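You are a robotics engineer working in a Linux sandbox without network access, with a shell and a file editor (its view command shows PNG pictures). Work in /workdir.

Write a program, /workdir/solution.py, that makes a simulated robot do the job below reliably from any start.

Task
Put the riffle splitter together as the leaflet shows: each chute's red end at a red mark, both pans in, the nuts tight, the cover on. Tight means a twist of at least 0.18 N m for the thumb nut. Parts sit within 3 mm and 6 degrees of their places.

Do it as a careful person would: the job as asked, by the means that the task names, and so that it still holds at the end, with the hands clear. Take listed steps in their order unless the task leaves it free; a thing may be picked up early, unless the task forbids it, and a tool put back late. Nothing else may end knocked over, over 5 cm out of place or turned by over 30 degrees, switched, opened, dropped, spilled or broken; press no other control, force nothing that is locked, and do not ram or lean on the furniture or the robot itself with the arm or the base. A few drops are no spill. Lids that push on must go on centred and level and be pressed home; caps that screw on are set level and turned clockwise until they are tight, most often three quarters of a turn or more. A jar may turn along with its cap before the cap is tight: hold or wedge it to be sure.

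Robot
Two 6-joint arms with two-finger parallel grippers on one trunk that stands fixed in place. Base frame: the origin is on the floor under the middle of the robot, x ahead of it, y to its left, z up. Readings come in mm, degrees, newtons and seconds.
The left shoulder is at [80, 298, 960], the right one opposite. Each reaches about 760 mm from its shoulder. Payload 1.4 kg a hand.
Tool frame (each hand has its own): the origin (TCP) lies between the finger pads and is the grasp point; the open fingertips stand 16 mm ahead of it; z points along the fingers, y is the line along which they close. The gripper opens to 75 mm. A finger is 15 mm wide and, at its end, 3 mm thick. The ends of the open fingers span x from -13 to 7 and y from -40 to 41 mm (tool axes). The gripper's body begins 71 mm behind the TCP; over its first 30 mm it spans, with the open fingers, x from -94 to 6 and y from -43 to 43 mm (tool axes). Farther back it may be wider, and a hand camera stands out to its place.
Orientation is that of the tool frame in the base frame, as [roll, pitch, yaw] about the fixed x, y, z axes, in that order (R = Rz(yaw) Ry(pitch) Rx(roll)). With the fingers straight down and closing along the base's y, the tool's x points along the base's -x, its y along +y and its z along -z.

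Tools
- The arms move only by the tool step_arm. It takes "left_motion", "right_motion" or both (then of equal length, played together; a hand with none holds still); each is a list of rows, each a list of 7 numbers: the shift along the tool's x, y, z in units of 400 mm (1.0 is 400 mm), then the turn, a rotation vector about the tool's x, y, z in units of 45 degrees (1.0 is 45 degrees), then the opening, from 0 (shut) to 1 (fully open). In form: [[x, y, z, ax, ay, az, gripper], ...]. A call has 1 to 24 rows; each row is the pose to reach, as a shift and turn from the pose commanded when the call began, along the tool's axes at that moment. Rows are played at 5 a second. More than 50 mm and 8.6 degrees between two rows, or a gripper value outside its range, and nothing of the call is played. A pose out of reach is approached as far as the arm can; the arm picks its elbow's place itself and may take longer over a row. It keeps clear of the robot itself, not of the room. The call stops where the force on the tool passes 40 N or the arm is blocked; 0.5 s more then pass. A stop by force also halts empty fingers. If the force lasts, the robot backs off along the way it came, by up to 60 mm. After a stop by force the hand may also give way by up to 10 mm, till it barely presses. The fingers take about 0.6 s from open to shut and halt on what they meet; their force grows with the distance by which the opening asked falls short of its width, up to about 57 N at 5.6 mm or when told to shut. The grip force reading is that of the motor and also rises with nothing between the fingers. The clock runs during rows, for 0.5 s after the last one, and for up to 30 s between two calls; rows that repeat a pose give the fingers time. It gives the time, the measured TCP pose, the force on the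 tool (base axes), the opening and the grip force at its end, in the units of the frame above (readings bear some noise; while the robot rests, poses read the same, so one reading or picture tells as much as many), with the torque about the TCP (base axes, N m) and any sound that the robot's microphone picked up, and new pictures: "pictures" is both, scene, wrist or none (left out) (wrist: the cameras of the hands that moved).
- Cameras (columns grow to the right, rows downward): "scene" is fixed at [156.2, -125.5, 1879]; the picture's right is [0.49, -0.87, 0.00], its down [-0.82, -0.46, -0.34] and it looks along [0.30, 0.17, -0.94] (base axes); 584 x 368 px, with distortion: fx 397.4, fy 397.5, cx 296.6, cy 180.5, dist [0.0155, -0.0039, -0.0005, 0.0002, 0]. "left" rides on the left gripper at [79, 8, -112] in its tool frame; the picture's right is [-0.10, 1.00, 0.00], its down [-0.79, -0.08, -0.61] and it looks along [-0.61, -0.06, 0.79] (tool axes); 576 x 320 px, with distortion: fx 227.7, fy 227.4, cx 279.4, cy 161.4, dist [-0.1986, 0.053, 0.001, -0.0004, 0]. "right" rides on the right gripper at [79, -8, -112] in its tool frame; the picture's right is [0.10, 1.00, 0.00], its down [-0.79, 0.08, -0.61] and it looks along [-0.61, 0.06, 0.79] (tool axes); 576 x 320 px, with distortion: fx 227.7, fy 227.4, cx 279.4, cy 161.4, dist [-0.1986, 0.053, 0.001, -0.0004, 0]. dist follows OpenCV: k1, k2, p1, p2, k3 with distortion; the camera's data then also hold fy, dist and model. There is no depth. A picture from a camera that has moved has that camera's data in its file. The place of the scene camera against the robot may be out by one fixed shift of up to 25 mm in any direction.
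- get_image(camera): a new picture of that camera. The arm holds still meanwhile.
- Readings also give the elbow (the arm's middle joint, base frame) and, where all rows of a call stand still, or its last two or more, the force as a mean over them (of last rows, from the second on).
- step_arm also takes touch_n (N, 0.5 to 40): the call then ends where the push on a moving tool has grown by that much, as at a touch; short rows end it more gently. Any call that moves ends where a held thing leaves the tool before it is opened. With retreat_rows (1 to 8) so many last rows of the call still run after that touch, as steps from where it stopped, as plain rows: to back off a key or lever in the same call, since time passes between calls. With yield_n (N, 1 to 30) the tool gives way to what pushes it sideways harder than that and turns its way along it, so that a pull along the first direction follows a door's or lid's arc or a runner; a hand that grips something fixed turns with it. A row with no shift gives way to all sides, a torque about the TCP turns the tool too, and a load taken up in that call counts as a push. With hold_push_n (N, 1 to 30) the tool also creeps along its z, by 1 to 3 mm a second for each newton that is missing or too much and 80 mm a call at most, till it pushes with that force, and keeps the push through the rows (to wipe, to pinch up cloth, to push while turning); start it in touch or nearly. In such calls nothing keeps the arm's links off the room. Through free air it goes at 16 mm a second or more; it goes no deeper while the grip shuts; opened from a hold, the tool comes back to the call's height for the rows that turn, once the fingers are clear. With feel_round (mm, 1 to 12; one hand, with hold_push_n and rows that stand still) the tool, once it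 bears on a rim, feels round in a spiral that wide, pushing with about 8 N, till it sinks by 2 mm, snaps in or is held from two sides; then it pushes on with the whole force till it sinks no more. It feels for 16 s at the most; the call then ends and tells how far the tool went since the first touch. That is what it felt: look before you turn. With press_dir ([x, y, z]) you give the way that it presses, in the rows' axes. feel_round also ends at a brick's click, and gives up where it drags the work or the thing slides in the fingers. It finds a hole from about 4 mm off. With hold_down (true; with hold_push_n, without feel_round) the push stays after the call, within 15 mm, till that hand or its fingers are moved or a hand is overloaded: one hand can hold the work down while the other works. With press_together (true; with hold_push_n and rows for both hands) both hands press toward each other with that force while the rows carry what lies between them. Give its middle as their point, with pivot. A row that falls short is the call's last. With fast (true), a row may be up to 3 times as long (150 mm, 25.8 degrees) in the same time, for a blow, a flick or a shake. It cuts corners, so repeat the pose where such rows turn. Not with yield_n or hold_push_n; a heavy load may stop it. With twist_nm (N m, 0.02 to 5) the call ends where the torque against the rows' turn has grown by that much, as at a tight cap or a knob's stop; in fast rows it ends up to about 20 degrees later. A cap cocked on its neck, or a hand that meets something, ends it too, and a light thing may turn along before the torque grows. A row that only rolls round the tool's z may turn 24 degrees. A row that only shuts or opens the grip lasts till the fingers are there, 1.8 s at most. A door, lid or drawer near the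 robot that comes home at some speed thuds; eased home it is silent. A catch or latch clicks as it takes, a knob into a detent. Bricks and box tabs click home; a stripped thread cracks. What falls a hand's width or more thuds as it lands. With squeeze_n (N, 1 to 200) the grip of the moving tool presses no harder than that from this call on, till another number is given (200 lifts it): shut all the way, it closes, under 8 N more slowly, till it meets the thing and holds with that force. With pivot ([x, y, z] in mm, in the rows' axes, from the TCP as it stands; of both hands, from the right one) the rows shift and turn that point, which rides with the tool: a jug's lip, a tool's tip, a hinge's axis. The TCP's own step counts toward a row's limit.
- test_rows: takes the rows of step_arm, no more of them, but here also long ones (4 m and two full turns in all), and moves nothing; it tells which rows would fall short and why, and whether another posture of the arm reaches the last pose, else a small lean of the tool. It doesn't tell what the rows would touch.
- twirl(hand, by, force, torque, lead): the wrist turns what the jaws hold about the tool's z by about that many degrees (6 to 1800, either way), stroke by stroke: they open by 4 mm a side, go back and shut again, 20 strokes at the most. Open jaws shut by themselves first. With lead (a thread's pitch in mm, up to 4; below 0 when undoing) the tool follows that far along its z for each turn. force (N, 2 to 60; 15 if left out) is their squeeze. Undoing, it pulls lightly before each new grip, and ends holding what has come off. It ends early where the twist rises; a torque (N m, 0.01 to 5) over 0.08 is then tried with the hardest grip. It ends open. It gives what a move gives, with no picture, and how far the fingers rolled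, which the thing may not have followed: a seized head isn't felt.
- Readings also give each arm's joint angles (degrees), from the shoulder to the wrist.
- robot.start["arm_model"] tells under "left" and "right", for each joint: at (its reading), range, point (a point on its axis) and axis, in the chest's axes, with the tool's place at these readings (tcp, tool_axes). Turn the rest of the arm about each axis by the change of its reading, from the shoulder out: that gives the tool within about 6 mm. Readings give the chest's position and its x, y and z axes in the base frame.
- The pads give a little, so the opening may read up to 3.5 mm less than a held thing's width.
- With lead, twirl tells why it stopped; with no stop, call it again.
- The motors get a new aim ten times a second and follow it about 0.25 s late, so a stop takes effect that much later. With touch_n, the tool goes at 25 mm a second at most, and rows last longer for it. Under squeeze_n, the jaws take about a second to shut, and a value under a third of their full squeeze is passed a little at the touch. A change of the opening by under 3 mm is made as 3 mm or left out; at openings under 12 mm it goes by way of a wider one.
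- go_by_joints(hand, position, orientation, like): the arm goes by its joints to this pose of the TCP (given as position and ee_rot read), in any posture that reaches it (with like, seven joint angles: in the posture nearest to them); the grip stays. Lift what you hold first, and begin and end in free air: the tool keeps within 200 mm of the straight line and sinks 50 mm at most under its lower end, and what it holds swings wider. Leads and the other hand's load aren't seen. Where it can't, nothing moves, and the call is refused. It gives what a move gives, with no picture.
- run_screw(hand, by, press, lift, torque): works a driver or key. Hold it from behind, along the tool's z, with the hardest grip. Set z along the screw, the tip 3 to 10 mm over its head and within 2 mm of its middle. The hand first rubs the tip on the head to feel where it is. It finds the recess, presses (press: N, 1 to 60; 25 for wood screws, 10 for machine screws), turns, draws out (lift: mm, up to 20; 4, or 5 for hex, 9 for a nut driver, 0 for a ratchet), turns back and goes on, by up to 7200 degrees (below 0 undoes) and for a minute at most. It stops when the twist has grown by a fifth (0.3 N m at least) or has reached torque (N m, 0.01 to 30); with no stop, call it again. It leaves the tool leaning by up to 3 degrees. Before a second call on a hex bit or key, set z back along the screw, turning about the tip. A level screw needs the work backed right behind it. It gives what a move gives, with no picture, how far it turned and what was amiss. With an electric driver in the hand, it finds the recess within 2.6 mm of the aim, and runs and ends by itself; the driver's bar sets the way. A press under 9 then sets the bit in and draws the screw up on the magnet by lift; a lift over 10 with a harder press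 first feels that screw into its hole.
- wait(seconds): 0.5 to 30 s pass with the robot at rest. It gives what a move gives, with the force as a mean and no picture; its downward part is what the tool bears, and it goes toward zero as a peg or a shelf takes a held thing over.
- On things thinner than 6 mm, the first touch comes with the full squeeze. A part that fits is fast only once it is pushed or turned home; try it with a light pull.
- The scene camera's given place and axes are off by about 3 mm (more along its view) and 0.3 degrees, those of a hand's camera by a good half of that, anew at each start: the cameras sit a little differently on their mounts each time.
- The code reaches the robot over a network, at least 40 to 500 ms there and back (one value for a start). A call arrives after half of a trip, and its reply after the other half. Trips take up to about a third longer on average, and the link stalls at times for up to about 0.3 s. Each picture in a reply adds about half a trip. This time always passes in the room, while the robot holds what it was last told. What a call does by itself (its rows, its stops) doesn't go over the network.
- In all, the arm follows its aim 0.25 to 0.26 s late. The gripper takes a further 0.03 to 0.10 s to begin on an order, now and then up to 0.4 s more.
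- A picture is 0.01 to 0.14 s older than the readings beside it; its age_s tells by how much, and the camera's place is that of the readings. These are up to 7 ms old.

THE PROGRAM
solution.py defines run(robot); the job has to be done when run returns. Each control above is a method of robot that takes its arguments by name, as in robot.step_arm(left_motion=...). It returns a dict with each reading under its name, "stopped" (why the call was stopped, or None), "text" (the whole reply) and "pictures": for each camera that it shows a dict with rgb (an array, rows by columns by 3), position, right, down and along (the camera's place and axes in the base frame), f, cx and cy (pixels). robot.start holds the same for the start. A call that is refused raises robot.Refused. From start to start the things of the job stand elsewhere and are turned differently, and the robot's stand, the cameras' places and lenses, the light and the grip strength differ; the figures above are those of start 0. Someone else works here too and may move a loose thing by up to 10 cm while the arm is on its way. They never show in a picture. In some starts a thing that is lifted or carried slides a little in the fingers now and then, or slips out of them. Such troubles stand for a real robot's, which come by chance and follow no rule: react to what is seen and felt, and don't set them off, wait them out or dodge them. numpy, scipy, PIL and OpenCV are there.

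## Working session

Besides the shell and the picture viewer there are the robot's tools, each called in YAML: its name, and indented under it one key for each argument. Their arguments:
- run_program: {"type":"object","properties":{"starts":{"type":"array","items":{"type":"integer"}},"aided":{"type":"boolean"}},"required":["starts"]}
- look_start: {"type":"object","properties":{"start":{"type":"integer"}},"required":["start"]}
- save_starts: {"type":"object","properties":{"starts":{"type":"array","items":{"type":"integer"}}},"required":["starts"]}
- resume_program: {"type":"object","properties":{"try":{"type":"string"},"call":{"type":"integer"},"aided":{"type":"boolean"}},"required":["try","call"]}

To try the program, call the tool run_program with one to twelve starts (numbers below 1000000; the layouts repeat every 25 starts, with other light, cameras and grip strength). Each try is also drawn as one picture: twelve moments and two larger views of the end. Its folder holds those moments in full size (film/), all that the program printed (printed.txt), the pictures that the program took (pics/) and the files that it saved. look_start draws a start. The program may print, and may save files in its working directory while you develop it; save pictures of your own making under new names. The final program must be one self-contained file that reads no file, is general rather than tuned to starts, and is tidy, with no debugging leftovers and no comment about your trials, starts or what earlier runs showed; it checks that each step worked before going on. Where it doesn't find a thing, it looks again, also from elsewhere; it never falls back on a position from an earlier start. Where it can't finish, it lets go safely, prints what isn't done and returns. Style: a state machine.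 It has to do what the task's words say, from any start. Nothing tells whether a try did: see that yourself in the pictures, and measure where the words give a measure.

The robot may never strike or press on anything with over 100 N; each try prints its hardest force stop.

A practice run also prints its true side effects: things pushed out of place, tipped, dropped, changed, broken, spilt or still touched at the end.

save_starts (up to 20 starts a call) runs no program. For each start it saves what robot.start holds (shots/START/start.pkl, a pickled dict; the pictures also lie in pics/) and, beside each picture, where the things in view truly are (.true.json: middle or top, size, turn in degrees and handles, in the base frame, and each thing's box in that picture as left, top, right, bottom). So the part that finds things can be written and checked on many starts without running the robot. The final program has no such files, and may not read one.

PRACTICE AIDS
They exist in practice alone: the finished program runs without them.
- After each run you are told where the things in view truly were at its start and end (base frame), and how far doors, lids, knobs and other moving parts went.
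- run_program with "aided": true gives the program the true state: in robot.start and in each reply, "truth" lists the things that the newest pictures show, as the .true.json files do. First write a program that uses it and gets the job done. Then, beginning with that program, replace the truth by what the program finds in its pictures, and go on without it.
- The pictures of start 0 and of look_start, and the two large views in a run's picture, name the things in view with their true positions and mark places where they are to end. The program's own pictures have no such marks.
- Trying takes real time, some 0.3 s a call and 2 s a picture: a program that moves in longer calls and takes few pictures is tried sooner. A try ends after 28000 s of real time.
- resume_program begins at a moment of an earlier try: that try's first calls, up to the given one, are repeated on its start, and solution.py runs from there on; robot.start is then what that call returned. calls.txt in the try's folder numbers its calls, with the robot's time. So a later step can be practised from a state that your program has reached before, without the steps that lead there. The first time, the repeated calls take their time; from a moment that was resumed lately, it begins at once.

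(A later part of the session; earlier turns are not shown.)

```bash
cd /workdir; cat src/j_eyes.py; cat src/i_plan.py
```

```text
# ---------------------------------------------------------------- looking about

RESTING = spread(.5, .5, .05, .05, .05, .5)
FRAME_VIEWS = (((-126, 90, 175), -15, 8), ((-82, 114, 150), -45, 16), ((-118, -10, 130), 0, 16))     # aim, yaw, lean
SECOND_LOOKS = ((0, 8), (-40, 20), (40, 20))                                                          # yaw, lean
SIDE_VIEWS = (((-130, 240), 0, 0), ((170, 330), 0, 24), ((-60, 390), 15, 0), ((30, 420), 30, 8), ((90, 220), -30, 16),
              ((-130, 400), 0, 0), ((-120, 60), -30, 0), ((200, 430), 15, 32), ((100, 60), -30, 24))


def slab(height):
    s = Shape(5000)
    s.box((0, 1200), (-1000, 1000), (-1, height), NOTHING, False)
    return s, SAME


class Eyes:
    """Keeps the belief in step with what the cameras show."""

    def __init__(self, robot):
        self.robot, self.belief, self.bench = robot, Belief(BENCH_HEIGHT), Bench()
        self.arms = [Arm(robot, self.belief, side) for side in ('left', 'right')]
        self.frame, self.label_votes = None, 0.0
        self.unchecked, self.lost = [], []          # parts let go on the frame; parts that are not where they were

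    def parts(self, kind):
        return [part for part in self.belief.parts if part.kind == kind]

    def missing(self):
        return [kind for kind, count in COUNTS.items() if len(self.parts(kind)) < count]

    def use(self, arm):
        """Clears the way for this arm."""
        for other in self.arms:
            if other is not arm:
                other.park()

    def wary(self, unknown):
        """While things are unknown the hands keep well above the bench."""
        self.belief.unknown = [slab(60)] * unknown

    def chart(self, arm, view):
        self.bench.add(Overview(view, arm.camera()[0]))
        self.belief.walls = [self.bench.walls(), self.bench.leaflet(self.frame.pose)]

    def look(self, arm):
        view = arm.view()
        found = self.belief.observe(view, arm, self.belief.parts)
        snap(self.belief, view, arm, found, sys._getframe(1).f_code.co_name)  # DEV
        return view

    def look_at(self, arm, point, yaw, lean, distance):
        arm.travel(arm.viewpoint(point, yaw, lean, distance), 0, look=True)
        return self.look(arm)

    def look_at_frame(self, arm, aim, yaw, lean):
        arm.travel(arm.viewpoint(self.frame.pose[:3, 3] + np.multiply(aim, (1, arm.sign, 1)), yaw * arm.sign, lean, 40), 0, look=True)

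    def refit(self, part, view, arm, doubt):
        """Fits a part that matches badly anew from farther off, and keeps that if it is clearly better."""
        saved, match, shown = self.belief.save(), part.match, part.shown
        if match < 0.5 and shown >= 8:
            self.belief.loosen(part.index, doubt)
            self.belief.observe(view, arm, [part], 6)
            note('  refit', part.kind, shown, match, part.shown, part.match)  # DEV
            if part.match < max(match + 0.2, 0.45) or part.shown < 0.6 * shown:
                self.belief.restore(saved)
                part.match, part.shown = match, shown

    def lose(self, part, arm):
        note('LOST', part.kind, part.where()[:3, 3])  # DEV
        self.lost.append((arm, part.kind, part.where()))
        self.belief.parts.remove(part)

    def fallen(self, kind, pose):
        """Where a part ends if it falls straight down from pose."""
        others = [(part.shape, part.where()) for part in self.belief.parts if not isinstance(part.holder, Limb)]
        while (room := clearance([(SHAPES[kind], pose)], others)) > 1.5:
            pose = shift(z=-room) @ pose
        return pose

    def retrieve(self, arm, kind, pose, seats):
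        """Looks for a part round the pose where it was lost: on the bench, in the seats below, and on what lies below."""
        below = self.fallen(kind, pose)
        seats = [self.frame.where() @ seat for seat in seats]
        options = sorted((seat for seat in seats if np.linalg.norm((seat - pose)[:2, 3]) < 20),
                         key=lambda seat: np.linalg.norm(gap(pose, seat)))[:2] + [below] * bool(below[2, 3] > 5)
        self.use(arm)
        for yaw, lean in SECOND_LOOKS:
            if kind not in self.missing():
                break
            view = self.look_at(arm, below[:3, 3], yaw, lean, 130)
            self.review(arm, view, toppled=True)
            for option in options:
                part = kind in self.missing() and prove(self.belief, view, arm, kind, option, spread(3, 3, 6, 4, 4, 3), 0.5)
                if part:
                    part.put(self.frame, part.pose, spread(1.5, 1.5, 2, 2, 2, 1.5))
                    self.unchecked.append(part)

    def review(self, arm, view, toppled=False):
        """Looks for the missing parts in a picture, and anew for those that it does not bear out."""
        camera, doubtful = arm.camera()[0], {}
        for part in [part for part in self.belief.parts if part.holder is None and part.kind in COUNTS]:
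            shares = np.minimum(list(backing(part, view, camera).values()), 1)
            near = np.linalg.norm(part.pose[:3, 3] - camera[:3, 3]) < 400
            if len(shares) and (near or shares.max() < 0.5) and (shares.min() < 1 or part.match < 0.3 < part.shown / 60):
                doubtful[part] = shares.mean()
        self.belief.parts = [part for part in self.belief.parts if part not in doubtful]
        overview = Overview(view, camera) if self.missing() else None
        for rests in ({kind: [rest] for kind, rest in UPRIGHT.items()}, TOPPLED)[:1 + toppled]:
            for kind in self.missing():
                for part in detect(self.belief, self.bench, view, arm, overview, kind, rests[kind]):
                    note('found', kind, part.pose[:3, 3].round(), round(yaw_of(part.pose)), round(tilt_of(part.pose)))  # DEV
                    self.belief.loosen(part.index, RESTING)
        for part, share in doubtful.items():
            note('doubt', part.kind, part.pose[:2, 3], part.shown, part.match, share)  # DEV
            twin = next((new for new in self.parts(part.kind) if np.abs(gap(part.pose, new.where())).max() < 5), None)
            others = [(other.shape, other.where()) for other in self.belief.parts]
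            if twin:
                self.belief.parts[self.belief.parts.index(twin)] = part
                part.pose, part.index, part.match = twin.pose, twin.index, twin.match
            elif share > 0.55 and part.kind in self.missing() and clearance([(part.shape, shift(z=3) @ part.pose)], others, 0) > -3:
                self.belief.parts.append(part)
            else:  # DEV
                note('GONE')  # DEV

    def spot_frame(self):
        """Finds the frame's blue plate roughly, from above or else from a hand."""
        for camera in ('scene', 'scene', 'left', 'right'):
            picture = self.robot.get_image(camera=camera)['pictures'][camera]
            arm = next((arm for arm in self.arms if arm.side == camera), None)
            view = View(picture, arm.mount(), arm.width) if arm else View(picture)
            patch = largest_patch(Overview(view, shift(z=-self.belief.height - PLATE_TOP) @ camera_pose(picture)).materials == BLUE, 7)
            if patch and np.all(np.abs(patch[1] - (100, 150)) < (30, 45)):
                return self.belief.add('frame', patch[0], spread(20, 20, .05, .05, .05, 3))
            self.use(None)
        raise Trouble('the frame is not to be seen')

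    def fix_frame(self, arm):
        """Looks at the frame from three sides, which also tells the arm's hidden errors."""
        self.use(arm)
        for aim in FRAME_VIEWS:
            self.look_at_frame(arm, *aim)
            view, saved = arm.view(), self.belief.save()
            self.belief.align(view, arm, self.frame)
            found = self.belief.observe(view, arm, self.belief.parts, 8)
            snap(self.belief, view, arm, found, 'fix')  # DEV
            if self.frame.match < 0.5:
                self.belief.restore(saved)
                continue
            if arm is self.arms[1]:
                self.chart(arm, view)
            label = view.project(apply(inv(arm.camera()[0]) @ self.frame.pose, corners_of((-80, -72, -64), (104, 112, 120), (PLATE_TOP,))))
            self.label_votes += np.float32([0, -1, 1, 0, 0, 0])[view.material_at(label[None])].sum()
            arm.fixed = True
        if not arm.fixed:
            raise Trouble('the %s camera does not make out the frame' % arm.side)

    def sweep(self, arm, views, least=0, toppled=False):
        """Looks over an arm's side of the bench, at least from so many places, until nothing is missing."""
        for count, (aim, yaw, lean) in enumerate(views):
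            if count >= least and not self.missing():
                break
            self.use(arm)
            view = self.look_at(arm, self.frame.pose[:3, 3] + (aim[0], aim[1] * arm.sign, 0), yaw * arm.sign, lean, 150)
            if least:
                self.chart(arm, view)
            self.review(arm, view, toppled)

    def survey(self):
        self.wary(True)
        for arm in self.arms:
            if not arm.fixed and arm.width > 70:
                self.belief.observe(arm.view(), arm, [Fingers(arm, arm.width)])
        self.frame = self.frame or self.spot_frame()
        for arm in self.arms:
            self.fix_frame(arm)
        for arm in self.arms[::-1]:
            self.sweep(arm, SIDE_VIEWS[:3], 3)
        self.wary(False)


# ---------------------------------------------------------------- choosing the next move
# A seat is a place on the frame; poses are the ways in which a part may lie in it. A move takes a part
# with one arm and grip to a goal: one of a seat's poses, or (with no seat) a place on the bench from
# which it can be taken anew. A pan may be set down short of its seat by along, and is then pushed home.


class Seat:
    def __init__(self, name, kind, poses):
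        self.name, self.kind, self.poses = name, kind, poses


Move = namedtuple('Move', 'cost part arm grip seat goal along')
Push = namedtuple('Push', 'cost arm tip place tools')    # the fingertips' leading edge, its goal on the frame, the tool's way
HOVER = 36.0
PAN_SHORT = 78.0
PUSH_OPENING = 6.0
RELEASE = 14.0        # by which the fingers open to let go of a fitted part


def leaflet_steps(far_first):
    """The seats in the leaflet's order; those of one step may be filled in any order."""
    chutes = [[Seat('chute %d' % (i + 1), 'chute', [flat(0, SLOT_PITCH * (4.5 - i), SLOT_FLOOR, 180 * (i % 2))])
               for i in range(first, 10, 2)] for first in ((0, 1) if far_first else (1, 0))]
    pans = [Seat(name, 'pan', [flat(k * BAY_X, 0, PLATE_TOP, yaw) for yaw in (0, 180)]) for name, k in (('far pan', 1), ('near pan', -1))]
    nuts = [Seat(name, 'nut', [flat(0, k * STUD_Y, NUT_LOOSE, yaw) for yaw in range(0, 360, 15)])
            for name, k in (('left nut', 1), ('right nut', -1))]
    hopper, cover = (Seat(kind, kind, [flat(0, 0, z, yaw) for yaw in (0, 180)]) for kind, z in (('hopper', SHELF_TOP), ('cover', COVER_SEAT)))
    return [pans[:1], pans[1:], *chutes, [hopper], nuts[:1], nuts[1:], [cover]]


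def grip_end(goal, grip):
    """1 if the hand is at the left end of a part that lies at goal on the frame, else -1."""
    return 1 if (goal @ grip.pose)[1, 3] > goal[1, 3] else -1


def pan_slope(along):
    """The slope of a pan with its front in the bay and its bottom on the bay's end rim."""
    return np.degrees((RIM_TOP - PLATE_TOP) / (PAN_END + 89 - along)) if along > 2 else 0.0


def way_in(kind, goal, end, along):
    """Poses on the frame that a part passes on its way to goal; it is let go in the last one."""
    if kind == 'chute':
        return [shift(3, goal[1, 3], 126) @ ry(-10) @ shift(0, -goal[1, 3], -SLOT_FLOOR + 5) @ goal, shift(z=14) @ goal]
    if kind == 'pan':
        front = goal[:3, 3] - end * PAN_END * EY
        return [shift(*front) @ shift(x * np.sign(goal[0, 3]), end * y, z) @ rx(end * slope) @ shift(*-front) @ goal
                for x, y, z, slope in ((10, max(along, 9), 30, 8), (0, max(along, 9), 0, 8), (0, along, 0, pan_slope(along)))]
    return [shift(z=HOVER) @ goal, goal]


def strain(room, least):
    """The cost of leaving the joints this little room; infinite below least."""
    return np.where(room < least, np.inf, np.clip(9 - room, 0, None) ** 2 / 18)


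def from_above(tools):
    return (tools[..., 2, 2] < -0.55) & (np.abs(tools[..., 2, 1]) < 0.4)


class Planner:
    """Finds the cheapest move that brings a loose part to, or nearer to, one of some seats."""

    def __init__(self, arms, frame, bench, failures, lenient=False):
        self.arms, self.frame, self.bench, self.failures = arms, frame, bench, failures
        self.belief, self.known = frame.belief, {}
        self.grips = {kind: grips + [arm.grip._replace(pose=inv(arm.load().pose)) for arm in arms if arm.load() and arm.load().kind == kind]
                      for kind, grips in GRIPS.items()}
        self.movable = [part for part in self.belief.parts if lenient and part.holder is None and part is not frame]

    def squeeze(self, arm, tool, opening, part, fingers=True):
        """The cost of how near the hand comes to things other than part; infinite if too near to one that has to stay."""
        key = (arm, (tool * 100).round().astype(int).tobytes(), opening, part)
            pieces = hand_pieces(arm.sign, tool, opening)
            fixed = [(other.shape, other.where()) for other in self.belief.parts if other is not part and other not in self.movable]
            body = clearance(pieces[2:], self.belief.walls + fixed, 16)
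            tips = clearance(pieces[:2], self.belief.walls + fixed, 7) if fingers and body > 4 else 7
            self.known[key] = (np.inf if body < 4 or tips < 1.5 else
                               (16 - body) ** 2 / 50 + (7 - tips) ** 2 / 15 + 3 * len(self.in_the_way(pieces, part)))

    def in_the_way(self, pieces, part):
        return [other for other in self.movable if other is not part and clearance(pieces, [(other.shape, other.where())], 4) < 4]

    def reach_costs(self, arm, poses, grips):
        """Costs, as far as the joints go, of each grip on a part at each of these poses."""
        tools = poses[:, None] @ np.array([grip.pose for grip in grips])
        room = np.minimum(arm.room(tools), arm.room(shift(z=HOVER) @ tools) + 1)
        return strain(room * from_above(tools), 2) + [grip.cost for grip in grips]

    def room_cost(self, arm, part, pose, grip):
        return sum(self.squeeze(arm, shift(z=z) @ pose @ grip.pose, grip.opening, part) / share for z, share in ((0, 1), (HOVER, 3)))

    def takes(self, part):
        """Ways (cost, arm, index of the grip) in which the joints could take a part, cheapest first."""
        grips = GRIPS[part.kind]
        if part.holder in self.arms:
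            return [(0.0, part.holder, len(grips))]
        costs = [(cost + self.failures[part, arm, id(grip)] + 0.3 * self.failures[part], arm, i) for arm in self.arms
                 for i, (grip, cost) in enumerate(zip(grips, self.reach_costs(arm, part.where()[None], grips)[0])) if cost < np.inf]
        return sorted(costs, key=lambda way: way[0])

    def take_cost(self, arm, part, grip):
        return 0.0 if part.holder is arm else self.room_cost(arm, part, part.where(), grip)

    def fits(self, seats):
        """Moves without a part, by arm and index of the grip, in which the joints could fill these seats."""
        kind, found = seats[0].kind, defaultdict(list)
        for seat, along in product(seats, (0.0, PAN_SHORT) if kind == 'pan' else (0.0,)):
            for goal, arm, end in product(seat.poses, self.arms, (1, -1)):
                chosen = [(i, grip) for i, grip in enumerate(self.grips[kind]) if grip.fitting and grip_end(goal, grip) == end]
                if not chosen:
                    continue
                poses = self.frame.where() @ np.array(way_in(kind, goal, end, along))
                costs = strain(arm.room(poses[:, None] @ np.array([grip.pose for _, grip in chosen])).min(0), 3)
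                for (i, grip), cost in zip(chosen, costs + along / 50 + 0.3 * self.failures[seat.name]):
                    if cost < np.inf:
                        found[arm, i].append(Move(cost, None, arm, grip, seat, goal, along))
        return {key: sorted(moves, key=lambda move: move.cost) for key, moves in found.items()}

    def fit_cost(self, move, part):
        end = grip_end(move.goal, move.grip)
        cost = max(self.squeeze(move.arm, self.frame.where() @ pose @ move.grip.pose, move.grip.width + RELEASE, part, part.kind != 'chute')
                   for pose in way_in(part.kind, move.goal, end, move.along)[1:])
        if move.along and cost < np.inf:
            push = self.pushes(part, move.goal, end, move.along)
            cost += push.cost / 4 if push else np.inf
        return cost

    def pushes(self, pan, goal, end, along):
        """The best way to push a pan home, by the outside of its rear wall or the inside of its front wall, or None."""
        key = (pan, goal[0, 3], end, along)
            walls = ([(end * PAN_END, roll, 33) for roll in (30, 40, 50, 60)]
                     + [(end * (5 - PAN_END), roll, 38) for roll in (-10, 0, 10)])
            ways = []
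            for arm, yaw, lean, (y, roll, z), x in product(self.arms, range(-30, 31, 10), range(0, 33, 8), walls, (0, 9)):
                tool = hold((0, 0, 0), end * yaw, lean, -end * roll)
                tips = apply(tool, corners_of((-8, 6.5), (-6, 6), (FINGERTIP,)))
                lead = tips[end * tips[:, 1] < (end * tips[:, 1]).min() + 1].mean(0)
                place = shift(goal[0, 3] + x * np.sign(goal[0, 3]), y, z)
                poses = np.array([self.frame.where() @ place @ shift(*(end * back * EY - lead)) @ tool for back in (-6, 20, along + 12)])
                cost = strain(arm.room(poses).min(), 3) + abs(yaw) / 60 + x / 20
                ways += [Push(cost, arm, inv(tool) @ shift(*lead), place, poses)] * bool(cost < np.inf)
            ways = [way._replace(cost=way.cost + max(self.squeeze(way.arm, pose, PUSH_OPENING, pan) for pose in way.tools)) for way in ways]
            self.known[key] = min((way for way in ways if way.cost < np.inf), key=lambda way: way.cost, default=None)

    def direct(self, parts, fits):
        options = sorted(((cost + move.cost, part, move) for part in parts for cost, arm, i in self.takes(part)
                          for move in fits.get((arm, i), ())), key=lambda option: option[0])
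        best = None
        for cost, part, move in options:
            if best and cost > best.cost:
                break
            cost += self.take_cost(move.arm, part, move.grip)
            cost += self.fit_cost(move, part) if cost < np.inf else 0
            if cost < (best.cost if best else np.inf):
                best = move._replace(cost=cost, part=part)
        return best

    def spots(self, part, others, rest):
        """Poses on the bench, turned like rest but for the yaw, with free room round them; and their costs."""
        x, y = self.bench.half
        places = apply(self.bench.pose, corners_of(np.arange(30 - x, x, 28), np.arange(30 - y, y, 35), (0,)))
        near = np.min([shape.distance(apply(inv(pose), places + 4 * EZ)) for shape, pose in others], axis=0)
        places = places[near > part.shape.high[:2].min() + 16]
        yaws = (0,) if part.kind == 'nut' else range(0, 360, 20)
        poses = np.array([flat(*place, yaw) @ rest for place in places for yaw in yaws])
        corners = corners_of(*zip(part.shape.low, part.shape.high))
        edge = self.bench.inside(corners @ poses[:, :3, :3].transpose(0, 2, 1) + poses[:, None, :3, 3]).min(1)
        way = sum(np.linalg.norm(poses[:, :2, 3] - other.where()[:2, 3], axis=1) for other in (part, self.frame))
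        keep = edge > 14
        return poses[keep], (way / 400 + np.clip(45 - edge, 0, None) / 20)[keep]

    def staged(self, part, fits, keep_out=(), rest=SAME):
        """A move to a place on the bench from which one of fits can take the part; with no fits, from which it can be set upright."""
        grips = self.grips[part.kind]
        others = [*self.belief.walls, *keep_out] + [(other.shape, other.where()) for other in self.belief.parts if other is not part]
        firsts = [(cost + self.take_cost(arm, part, grips[i]), arm, i) for cost, arm, i in self.takes(part)]
        if fits:
            seconds = [(min((move.cost + self.fit_cost(move, part) for move in moves[:8]), default=np.inf), *key)
                       for key, moves in fits.items()]
        else:
            seconds = firsts if rest is SAME else [(0.0, arm, i) for arm in self.arms for i, grip in enumerate(grips)
                                                   if from_above(grip.pose) and from_above(rest @ grip.pose)]
        poses, costs = self.spots(part, others, rest)
        tables = []
        for ways in (firsts, seconds):
            ways = [way for way in ways if way[0] < np.inf]
            if not ways or not len(poses):
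                return None
            tables.append((ways, np.hstack([cost + self.reach_costs(arm, poses, grips[i:i + 1]) for cost, arm, i in ways])))
        costs = costs + sum(table.min(1) for _, table in tables)
        best = None
        for n in np.argsort(costs)[:400]:
            if costs[n] >= (best.cost - 0.5 if best else np.inf):
                break
            room = clearance([(part.shape, shift(z=26) @ poses[n])], [(s, shift(z=26) @ T) for s, T in others], 26)
            if room < 13:
                continue
            chosen = [min(((table[n, k] - table[n].min() + self.room_cost(ways[k][1], part, poses[n], grips[ways[k][2]]), k)
                           for k in np.argsort(table[n])[:8] if table[n, k] < np.inf)) for ways, table in tables]
            cost = costs[n] + (26 - room) / 10 + chosen[0][0] + chosen[1][0]
            if cost < (best.cost if best else np.inf):
                _, arm, i = tables[0][0][chosen[0][1]]
                best = Move(cost, part, arm, grips[i], None, poses[n], 0.0)
        return best

    def put_away(self, part):
        """A move that sets a held part down in a free place, or else where it was taken."""
        return self.staged(part, None) or Move(0.0, part, part.holder, self.grips[part.kind][-1], None, part.source, 0.0)

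    def toward_upright(self, part):
        """A move that stands a toppled part up anywhere, or else lays it where that can be done."""
        rest = max((rest.pose for rest in TOPPLED[part.kind]), key=lambda pose: pose[2, :3] @ part.where()[2, :3])
        return self.staged(part, None) or self.staged(part, None, rest=rest)

    def choose(self, seats, parts):
        fits = self.fits(seats)
        best = self.direct(parts, fits)
        if not fits or best and best.cost < 5:
            return best
        parts = sorted(parts, key=lambda part: min((way[0] for way in self.takes(part)), default=np.inf))
        move = next(filter(None, (self.staged(part, fits) for part in parts)), None)
        return move if move and not (best and best.cost < move.cost + 1.5) else best

    def clearing(self, seats, parts):
        """A move that takes a loose part out of the way of one that brings a part to these seats."""
        lenient = Planner(self.arms, self.frame, self.bench, self.failures, lenient=True)
        move = lenient.choose(seats, parts)
        if not move:
            return None
        poses, end = [move.part.where(), shift(z=HOVER) @ move.part.where()], grip_end(move.goal, move.grip)
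        poses += list(self.frame.where() @ way_in(move.part.kind, move.goal, end, move.along)) if move.seat else [move.goal]
        hand = [piece for pose in poses for piece in hand_pieces(move.arm.sign, pose @ move.grip.pose, move.grip.opening)]
        if move.along:
            push = lenient.pushes(move.part, move.goal, end, move.along)
            hand += [piece for tool in push.tools for piece in hand_pieces(push.arm.sign, tool, PUSH_OPENING)]
        return next(filter(None, (self.staged(part, None, hand) for part in lenient.in_the_way(hand, move.part))), None)

    def next_move(self, seats, spare):
        """The next move toward filling one of seats; an empty spare seat may serve to pass a part from arm to arm."""
        held = [arm.load() for arm in self.arms if arm.load()]
        if held:
            hopeful = held[0].kind == seats[0].kind and self.failures['since the take'] < 3
            return hopeful and self.choose(seats, held) or self.put_away(held[0])
        parts = [part for part in self.belief.parts if part.kind == seats[0].kind and part.seat in (None, *spare)]
        loose = [part for part in parts if not part.seat]
        toppled = (self.toward_upright(part) for part in loose if tilt_of(part.where()) > 45 and TOPPLED[part.kind])
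        return (self.choose(seats, parts) or next(filter(None, toppled), None) or self.clearing(seats, parts)
                or (self.choose(spare, loose) if spare and loose == parts else None))
```

```bash
cd /workdir; cat src/h_arm.py src/l_nuts.py
```

```text
# ---------------------------------------------------------------- moving an arm
# Each joint trails its command by a sag, and by a play against the way it last moved; commands lead by as much.
# Both have a fixed part (degrees) and one that grows with the lever of the hand's weight (degrees per metre).

SAG = np.array([[0, .18, -.35, 0, .03, -.03], [0, .84, -.87, 1.07, 1.4, 0]])
PLAY = np.array([[.28, .17, .39, .58, .59, .61], [0, 2.87, 1.43, 3.32, 7.88, 0]])
ROUGH = np.array([.1, .22, .32, .28, .13, .14])             # degrees by which the lag varies from move to move
STIFFNESS = np.radians([80, 80, 80, 10, 10, 10])            # N m per degree
HAND_MIDDLE = (-30, 0, -110)
WEIGHT = dict(chute=.75, pan=2.05, hopper=3.2, cover=1.7, nut=.1)       # N
RUB_PRESS, RUB_ROWS = 1.8, 22                               # N, and rows between two checks
JOINT_SETS = [np.array(chosen, bool) for chosen in product((0, 1), repeat=6)][1:]
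DETOURS = ((30, 0, 0), (55, 0, 0), (100, 0, 0), (45, 25, 0), (70, 45, 0), (130, 70, 0), (20, 70, 0), (190, 130, 0),
           (25, 0, 70), (25, 0, -70), (40, 30, 120), (40, 30, -120))                  # up, back, to the left
FULL_WIDTH = 75.0


class Trouble(Exception):
    """A step did not work out; the scene has to be looked at again."""


class Stopped(Trouble):
    """The robot ended a move early."""


def read_pose(reply, side):
    T = shift(*reply[side + '_position'])
    T[:3, :3] = Rotation.from_euler('xyz', reply[side + '_ee_rot'], degrees=True).as_matrix()
    return T


def camera_pose(picture):
    T = shift(*picture['position'])
    T[:3, :3] = Rotation.from_matrix(np.array([picture['right'], picture['down'], picture['along']]).T).as_matrix()
    return T


def blend(A, B, share):
    return nudge(A, gap(A, B) * share)


def eased(count):
    """Shares of a way that starts briskly and ends slowly."""
    t = np.arange(1, count + 1) / count
    return t * (1 + t - t * t) if count > 2 else t


class Arm(Limb):
    def __init__(self, robot, belief, side):
        self.robot, self.side = robot, side
        mount = inv(read_pose(robot.start, side)) @ camera_pose(robot.start['pictures'][side])
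        super().__init__(belief, 1 if side == 'left' else -1, mount)
        self.heading, self.trim, self.chance = np.zeros(6), np.zeros(6), np.random.default_rng(0)
        self.take(robot.start)
        self.command, self.opening = self.q.copy(), self.width
        self.parked, self.fixed, self.strained, self.grip = False, False, False, None

    # -- talking to the robot

    def take(self, reply):
        q = joints_for(self.sign, read_pose(reply, self.side))
        listed = np.array(reply[self.side + '_joint angles'], float)[[0, 1, 3, 4, 5, 6]]
        self.read(q if np.abs(q - listed).max() < 1 else listed, self.heading)
        self.width, self.reply = reply[self.side + '_width'], reply
        self.picture = (reply.get('pictures') or {}).get(self.side)

    def view(self):
        picture = self.picture or self.robot.get_image(camera=self.side)['pictures'][self.side]
        self.picture = None
        return View(picture, self.mount(), self.width)

    def send(self, rows, look=False, **options):
        """Plays rows, each a joint command and an opening; long ones are split."""
        rows = [(np.clip(command, LIMITS[:, 0] + 1, LIMITS[:, 1] - 1), opening) for command, opening in rows]
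        while rows:
            back, motion, last = inv(chain(self.sign, self.command)[0]), [], self.command
            while rows and len(motion) < 24:
                command, opening = rows[0]
                step = gap(chain(self.sign, last)[0], chain(self.sign, command)[0])
                count = int(max(np.linalg.norm(step[:3]) / 44, np.linalg.norm(step[3:]) / 7.6)) + 1
                last, rows = last + (command - last) / count, rows[count == 1:]
                T = back @ chain(self.sign, last)[0]
                motion.append(np.r_[T[:3, 3] / 400, rotvec(T) / 45, min(opening / FULL_WIDTH, 1)].tolist())
            if look and not rows:
                options['pictures'] = 'wrist'
            reply = self.robot.step_arm(**{self.side + '_motion': motion}, **options)
            self.command, self.opening = last, opening
            for arm in self.belief.limbs:
                arm.take(reply)
            if reply['stopped']:
                self.command, self.trim = self.q.copy(), np.zeros(6)
                raise Stopped('the %s arm stopped: %s' % (self.side, reply['stopped']))
            if any('out of reach' in key for key in reply):            # the robot has given up its aim and just holds the arm
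                self.command = self.q + self.sag(self.q)
                if np.abs(last - self.q).max() > 9:
                    raise Stopped('the %s arm falls short' % self.side)

    def levers(self, q, point):
        """The lever in metres about each joint of a weight at this point of the tool."""
        tool, axes, points = chain(self.sign, q)
        return np.sum(axes * np.cross(apply(tool, point) - points, EZ), 1) / 1000

    def sag(self, q):
        return SAG[0] + SAG[1] * self.levers(q, HAND_MIDDLE)

    def lag(self, q, heading):
        load, own = self.load(), self.levers(q, HAND_MIDDLE)
        bend = WEIGHT[load.kind] * self.levers(q, apply(load.pose, load.shape.middle)) / STIFFNESS if load else 0
        return self.trim + bend + SAG[0] + SAG[1] * own + heading * (PLAY[0] + PLAY[1] * np.abs(own) + 0.1 * np.abs(bend))

    def finger_rows(self, opening):
        """Rows that work the fingers alone; before they let go, the arm stops pressing and bearing."""
        if self.opening < 1 and self.width > 0.9 and opening > 0:
            return [(self.q + self.sag(self.q), width) for width in (0, 0, opening)]
        return [(self.command, opening)]

    def fingers(self, opening, **options):
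        self.send(self.finger_rows(opening), **options)

    def follow(self, path, opening=None, fingers=None, free=True, press=0.0, **options):
        """Leads the joints through the readings of path, and by press beyond; free says that nothing is touched at its end.

        The fingers go to opening on the way, or to fingers before it.
        """
        lead = [] if fingers is None else self.finger_rows(fingers)
        opening = next(value for value in (fingers, opening, self.opening) if value is not None)
        before, slack = self.q, self.q + self.lag(self.q, 0.8 * self.heading) if self.strained else self.command
        at, command, commands, first = before, slack, [], np.zeros(6)
        for q in path:
            moving = np.abs(q - at) > 0.03
            self.heading = np.where(moving, np.sign(q - at), self.heading)
            first = np.where((first == 0) & moving, self.heading, first) if len(commands) < 3 else first
            command, at = np.where(moving, q + self.lag(q, self.heading), command), np.where(moving, q, at)
            commands.append(command)
        taut = before + self.lag(before, 0.8 * first)
        taut, self.strained = np.where(first * (taut - slack) > 0, taut, slack), not free
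        self.send(lead + [(command + press, opening) for command in [taut] + commands + commands[-1:]], **options)
        self.learn(self.q - before, free)

    def learn(self, moved, free):
        """Takes what a free move fell short as lag, and after a long move partly as an error in the command itself."""
        keep = np.exp(-np.linalg.norm(moved) / 25)
        self.trim = self.trim * keep
        if free:
            miss = self.command - self.q - self.lag(self.q, self.heading)
            miss *= (moved * self.heading > 0.03) | (miss * self.heading > 0)
            error = (1 - keep) * (0.06 * miss + 0.6 * (miss - miss.clip(-1, 1)))
            if np.abs(miss).max() > 1.2: note('  lagged', miss.round(1), round(keep, 1))  # DEV
            self.command = self.command - error
            self.trim += 0.35 * (miss - error).clip(-0.8, 0.8)

    # -- what the hand may meet

    def load(self):
        return next((part for part in self.belief.parts if part.holder is self), None)

    def gripping(self):
        """Whether the shut fingers are as far apart as the grip is wide."""
        return max(0.9, self.grip.width - 4.5) < self.width < self.grip.width + 2.5

    def pieces(self, pose, width):
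        load = self.load()
        return hand_pieces(self.sign, pose, width) + ([(load.shape, pose @ load.pose)] if load else [])

    def obstacles(self, *without):
        others = [piece for arm in self.belief.limbs if arm is not self for piece in arm.pieces(arm.where(), arm.width)]
        parts = [(part.shape, part.where()) for part in self.belief.parts if part not in without and not isinstance(part.holder, Limb)]
        return others + parts + self.belief.walls + self.belief.unknown

    def room(self, poses):
        return joint_room(self.joints(poses))

    # -- long ways

    def leg(self, a, b, pace):
        """Readings from a to b, about pace mm apart."""
        way = gap(self.where(a), self.where(b))
        count = int(max(np.linalg.norm(way[:3]), 5 * np.linalg.norm(way[3:]), 4 * np.abs(b - a).max()) / pace) + 1
        return [a + (b - a) * share for share in eased(count)]

    def waypoints(self, goal):
        """Readings to choose a way from, and for each the end (0 or 1) that it is a short step from."""
        nodes, ends = [self.q, goal], [-1, -1]
        for end in (0, 1):
            pose = self.where(nodes[end])
            home = unit([*(np.array([60, 300 * self.sign]) - pose[:2, 3]), 0])
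            for up, back, aside in DETOURS:
                nodes.append(self.joints(shift(*(home * back + up * EZ + aside * EY)) @ pose))
                ends.append(end)
        for share, rise in self.chance.uniform((0, 20), (1, 200), (70, 2)):
            between = self.where(self.q + (goal - self.q) * share)
            nodes.append(self.joints(nudge(between, self.chance.normal((-rise / 2, 0, rise, 0, 0, 0), (50, 40, 0, 5, 10, 12)))))
            ends.append(-1)
        keep = [i for i, q in enumerate(nodes) if i < 2 or joint_room(q) > 1.5]
        return np.array([nodes[i] for i in keep]), np.array(ends)[keep]

    def route(self, goal, width):
        """Readings along the shortest way to goal that keeps clear of everything."""
        obstacles, width = self.obstacles(), max(width, self.width)

        def room(q, enough):
            return clearance(self.pieces(self.where(q), width), obstacles, enough)

        def clear(a, b, margin):
            steps = self.leg(a, b, 16)[:-1]
            return all(room(q, margin) >= margin for q in steps[2::4] + steps[::4] + steps[1::2])

        for wanted in (22, 14, 14, 8, 8):
            nodes, ends = self.waypoints(goal)
            rooms = np.array([room(q, wanted) for q in nodes])
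            margins = np.full((len(nodes), len(nodes)), float(wanted))
            for end in (0, 1):
                margins[end, ends == end] = margins[ends == end, end] = min(rooms[end], 14) - 3
            if np.abs(goal - self.q).max() < 8:
                margins[0, 1] = min(*rooms[:2], 14) - 3
            costs = np.linalg.norm((nodes[:, None] - nodes) * (7, 6, 5, 4, 3, 3), axis=2) + 40
            costs[np.minimum.outer(rooms, rooms) < margins] = 0
            known = set()
            for _ in range(120):
                onward = dijkstra(costs.T, indices=1, return_predecessors=True)[1]
                if onward[0] < 0:
                    break
                legs = [(0, onward[0])]
                while legs[-1][1] != 1:
                    legs.append((legs[-1][1], onward[legs[-1][1]]))
                for i, j in set(legs) - known:
                    if not clear(nodes[i], nodes[j], margins[i, j]):
                        costs[i, j] = 0
                        break
                    known.add((i, j))
                else:
                    return [q for i, j in legs for q in self.leg(nodes[i], nodes[j], 36)]
        raise Trouble('no free way for the %s arm' % self.side)

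    def viewpoint(self, point, yaw, lean, distance):
        """The free pose that points the fingers at point most nearly in this way."""
        obstacles = self.obstacles()
        options = product(range(-90, 91, 15), range(0, 56, 8), (1, 1.3, 1.7, 2.2))
        for y, l, k in sorted(options, key=lambda o: abs(o[0] - yaw) / 30 + abs(o[1] - lean) / 15 + 2 * o[2]):
            pose = hold(point, y, l) @ shift(z=-k * distance)
            if self.room(pose) > 4 and clearance(self.pieces(pose, self.width), obstacles, 28) >= 28:
                return pose
        raise Trouble('no place for the %s camera' % self.side)

    def travel(self, pose, opening=None, look=False):
        if self.room(pose) < 0:
            raise Trouble("out of the %s arm's reach" % self.side)
        path = self.route(self.joints(pose), opening or 0)
        self.parked = False
        self.follow(path, opening, look=look)

    def park(self):
        if not self.parked:
            self.travel(hold((250, 420 * self.sign, 250), 0, 0))
            self.parked = True

    # -- short ways

    def glide(self, goal, pace=6, **options):
        """Goes straight to goal, about pace mm a row, or as far as the arm reaches."""
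        here = self.where()
        way = gap(here, goal)
        count = int(max(np.linalg.norm(way[:3]), np.linalg.norm(way[3:]) * 4) / pace) + 1
        path = list(takewhile(lambda q: joint_room(q) > 0, (self.joints(blend(here, goal, s)) for s in eased(count))))
        self.follow(path or [self.q], **options)

    def rise(self, height, **options):
        """Goes straight up, drawing back only as far as the reach demands."""
        here = self.where()
        home = unit([*(np.array([60, 300 * self.sign]) - here[:2, 3]), 0])
        goals = [shift(*(home * back + height * EZ)) @ here for back in (0, 3, 6, 10, 15, 25)]
        self.glide(next((goal for goal in goals if self.room(goal) > 1), goals[0]), 8, **options)


class Guide:
    """Steers a pose that rides on the tool, or on the part in it, to goals that are given on another part."""

    def __init__(self, arm, carrier, point, base, tolerance):
        self.arm, self.carrier, self.point, self.base, self.tolerance = arm, carrier, point, base, np.array(tolerance)

    def where(self):
        return inv(self.base.where()) @ self.carrier.where() @ self.point

    def tool(self, goal):
        return self.base.where() @ goal @ inv(self.carrier.where() @ self.point) @ self.arm.where()

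    def miss(self, goal):
        """The way to goal, along the goal's axes."""
        return gap(inv(goal) @ self.where(), SAME)

    def outlook(self, goal, q):
        """The miss that is left at the readings q, and how it shrinks with each joint, both in tolerances."""
        arm, local = self.arm, inv(self.base.where() @ goal)
        pose = local @ arm.where(q) @ inv(arm.where()) @ self.carrier.where() @ self.point
        _, axes, points = chain(arm.sign, q + arm.hidden())
        rates = twists(axes @ local[:3, :3].T, apply(local, points - arm.belief.height * EZ) - pose[:3, 3])
        return gap(pose, SAME) / self.tolerance, rates / self.tolerance[:, None]

    def steer(self, goal, **options):
        """One short step to goal, made with those joints that promise to end nearest to it."""
        def solve(miss, rates, chosen):
            rates = rates * chosen
            return np.linalg.solve(rates.T @ rates + 0.005 * np.eye(6), rates.T @ miss)

        def cost(miss, step):
            return miss @ miss + np.sum((rates * ROUGH * np.where(step * arm.heading > 0, 0.3, 0.7) * (step != 0)) ** 2)

        arm = self.arm
        wanted, rates = self.outlook(goal, arm.q)
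        steps = sorted((solve(wanted, rates, chosen) for chosen in JOINT_SETS), key=lambda step: cost(wanted - rates @ step, step))
        steps = [step + solve(*self.outlook(goal, arm.q + step), step != 0) for step in steps[:6]] + steps
        steps = list(islice((step for step in steps if joint_room(arm.q + step) > 0), 6)) or [np.zeros(6)]
        best = min(steps, key=lambda step: cost(self.outlook(goal, arm.q + step)[0], step))
        arm.follow(arm.leg(arm.q, arm.q + best, 2.5), **options)

    def height(self):
        return self.where()[2, 3]

    def settle(self, goal, slack, tries=5):
        """Steers until each part of the miss is within slack."""
        for _ in range(tries):
            if np.all(np.abs(self.miss(goal)) < slack):
                break
            self.steer(goal)

    def trace(self, goals, **options):
        """Passes through goals, one a row."""
        path = [self.arm.joints(self.tool(goal)) for goal in goals]
        self.arm.follow([q for q in path if joint_room(q) > 0] or [self.arm.q], **options)

    def rub(self, at, sweep, depth, calls=2):
        """Presses lightly and sweeps over at(slow, fast), as far either way as sweep says, until it is below depth."""
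        point = (inv(self.arm.where()) @ self.carrier.where() @ self.point)[:3, 3]
        press = -RUB_PRESS * self.arm.levers(self.arm.q, point) / STIFFNESS
        for angles in np.linspace(0, 2 * np.pi, calls * RUB_ROWS).reshape(calls, -1):
            if self.height() < depth:
                break
            slow, fast = np.arcsin(np.sin(angles)) * 2 / np.pi, np.sin((3 * calls + 0.5) * angles)
            before = self.miss(at(0, 0))  # DEV
            self.trace([at(*offsets) for offsets in np.c_[slow, fast] * sweep], free=False, press=press)
            note('    rub', sweep, round(fast[-1], 1), before[:3].round(1), self.miss(at(0, 0))[:3].round(1))  # DEV


# ---------------------------------------------------------------- tightening a nut

NUT_OPENING = 38.0
LIGHT, FIRM, HARDEST = 18, 45, 60                       # squeezes in N; a light grip slips on a nut that is down
TIGHT, TIGHT_ENOUGH = 0.3, 0.24                         # N m beyond the joints' friction; the task asks for 0.18
PITCH = 1.0


class Wrench:
    """Turns a nut down clockwise, stroke by stroke, and proves it tight."""

    def __init__(self, eyes, nut):
        self.eyes, self.nut, self.stud = eyes, nut, shift(y=np.sign(nut.pose[1, 3]) * STUD_Y)
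        self.arm, self.lean, self.yaws = max((self.stroke(arm, lean) for arm in eyes.arms for lean in (10, 18, 25, 32, 40, 47)),
                                             key=lambda way: min(len(way[2]), 11) - way[1] / 100)
        if len(self.yaws) < 4:
            raise Trouble('there is no room to turn the nut')
        self.guide = Guide(self.arm, self.arm, SAME, eyes.frame, (1.5, 1.5, 1.5, 2, 2, 3))
        note('strokes', self.arm.side, self.lean, self.yaws[0], self.yaws[-1])  # DEV

    def hand(self, z, yaw, lean=None):
        return self.stud @ shift(z=z) @ round_hold(5, yaw, lean or self.lean)

    def stroke(self, arm, lean):
        """The longest run of turns that this arm can make round the nut at this lean."""
        obstacles, best, run = self.eyes.belief.walls + [(part.shape, part.where()) for part in self.eyes.belief.parts
                                                         if part is not self.nut], [], []
        for yaw in range(130, -131, -10):
            pose = self.eyes.frame.where() @ self.hand(NUT_SEAT - 0.6, yaw, lean)
            free = (arm.room(pose) > 5 and arm.room(shift(z=HOVER) @ pose) > 3
                    and clearance(hand_pieces(arm.sign, pose, NUT_OPENING), obstacles, 4) > 3)
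            run = run + [yaw] if free else []
            best = max(best, run, key=len)
        return arm, lean, best

    def height(self):
        """Looks how far down the nut is."""
        self.eyes.belief.loosen(self.nut.index, spread(.1, .1, .8, .1, .1, 0))
        self.eyes.look(self.arm)
        if self.nut.match < 0.2:
            raise Trouble('the nut is not on its stud')
        return self.nut.pose[2, 3]

    def twist(self, z, yaws, squeeze, look=False):
        """One stroke and the way back; gives the twist felt at its end, and whether the fingers kept their hold."""
        arm, options = self.arm, dict(fingers=0, squeeze_n=squeeze) if squeeze else {}
        self.guide.settle(self.hand(z, yaws[0]), (2.5, 2.5, 2.5, 3, 3, 6), 3)
        with suppress(Stopped):
            self.guide.trace([self.hand(z - 1.5, yaw) for yaw in yaws[1:]], free=False, **options)
        moment, miss = arm.reply[arm.side + '_moment'][2], self.guide.miss(self.hand(z, yaws[-1]))
        held = not arm.reply['stopped'] and 23.5 < arm.width < 28 and abs(miss[0]) < 3.5
        note('  twist', squeeze, round(z, 1), moment, arm.width, miss.round(1))  # DEV
        turned = [yaw for yaw in yaws[:-1] if yaw > yaws[-1] + np.linalg.norm(miss[3:])]
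        if arm.reply['stopped']:
            with suppress(Stopped):
                arm.fingers(NUT_OPENING)
        self.guide.trace([self.hand(z, yaw) for yaw in turned[::-1] or yaws[:1]], fingers=NUT_OPENING, look=look)
        return moment, held

    def prove(self, z):
        """Short firm strokes; says whether the nut bears their twist."""
        middle, best = self.yaws[len(self.yaws) // 2], 0.0
        short = np.linspace(middle + 10, middle - 10, 6)
        self.guide.trace([self.hand(z, yaw) for yaw in self.yaws if yaw > middle])
        idle = self.twist(z, short, 0)[0]
        for squeeze in (FIRM, HARDEST, HARDEST, HARDEST):
            moment, held = self.twist(z, short, squeeze)
            best = max(best, moment - idle)
            if best > TIGHT or held and moment - idle < 0.12:
                break
        if best < TIGHT_ENOUGH:
            self.guide.trace([self.hand(z, yaw) for yaw in self.yaws[::-1] if yaw > middle])
        return best >= TIGHT_ENOUGH

    def tighten(self):
        arm, z, span = self.arm, self.nut.pose[2, 3], self.yaws[0] - self.yaws[-1]
        self.eyes.use(arm)
        arm.travel(self.guide.tool(self.hand(z + 25, self.yaws[0])), NUT_OPENING, look=True)
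        z, moments, losses = self.height(), [], 0
        self.guide.settle(self.hand(z + 12, self.yaws[0]), (4, 4, 4, 4, 4, 8), 2)
        for count in range(int(10 * 360 / span)):
            look = count % 3 == 2 or z < NUT_SEAT + 1 or losses > 0
            moment, held = self.twist(z, self.yaws, LIGHT, look)
            moments.append(moment)
            z, losses = self.height() if look else z - PITCH * span / 360, 0 if held else losses + 1
            resisting = not held or moment > np.percentile(moments, 30) + 0.07
            if (z < NUT_SEAT + (2 if resisting else 0) or losses > 2) and self.prove(z):
                return arm.rise(HOVER, look=True)
            if losses > 4:
                break
        raise Trouble('the nut does not get tight')
```

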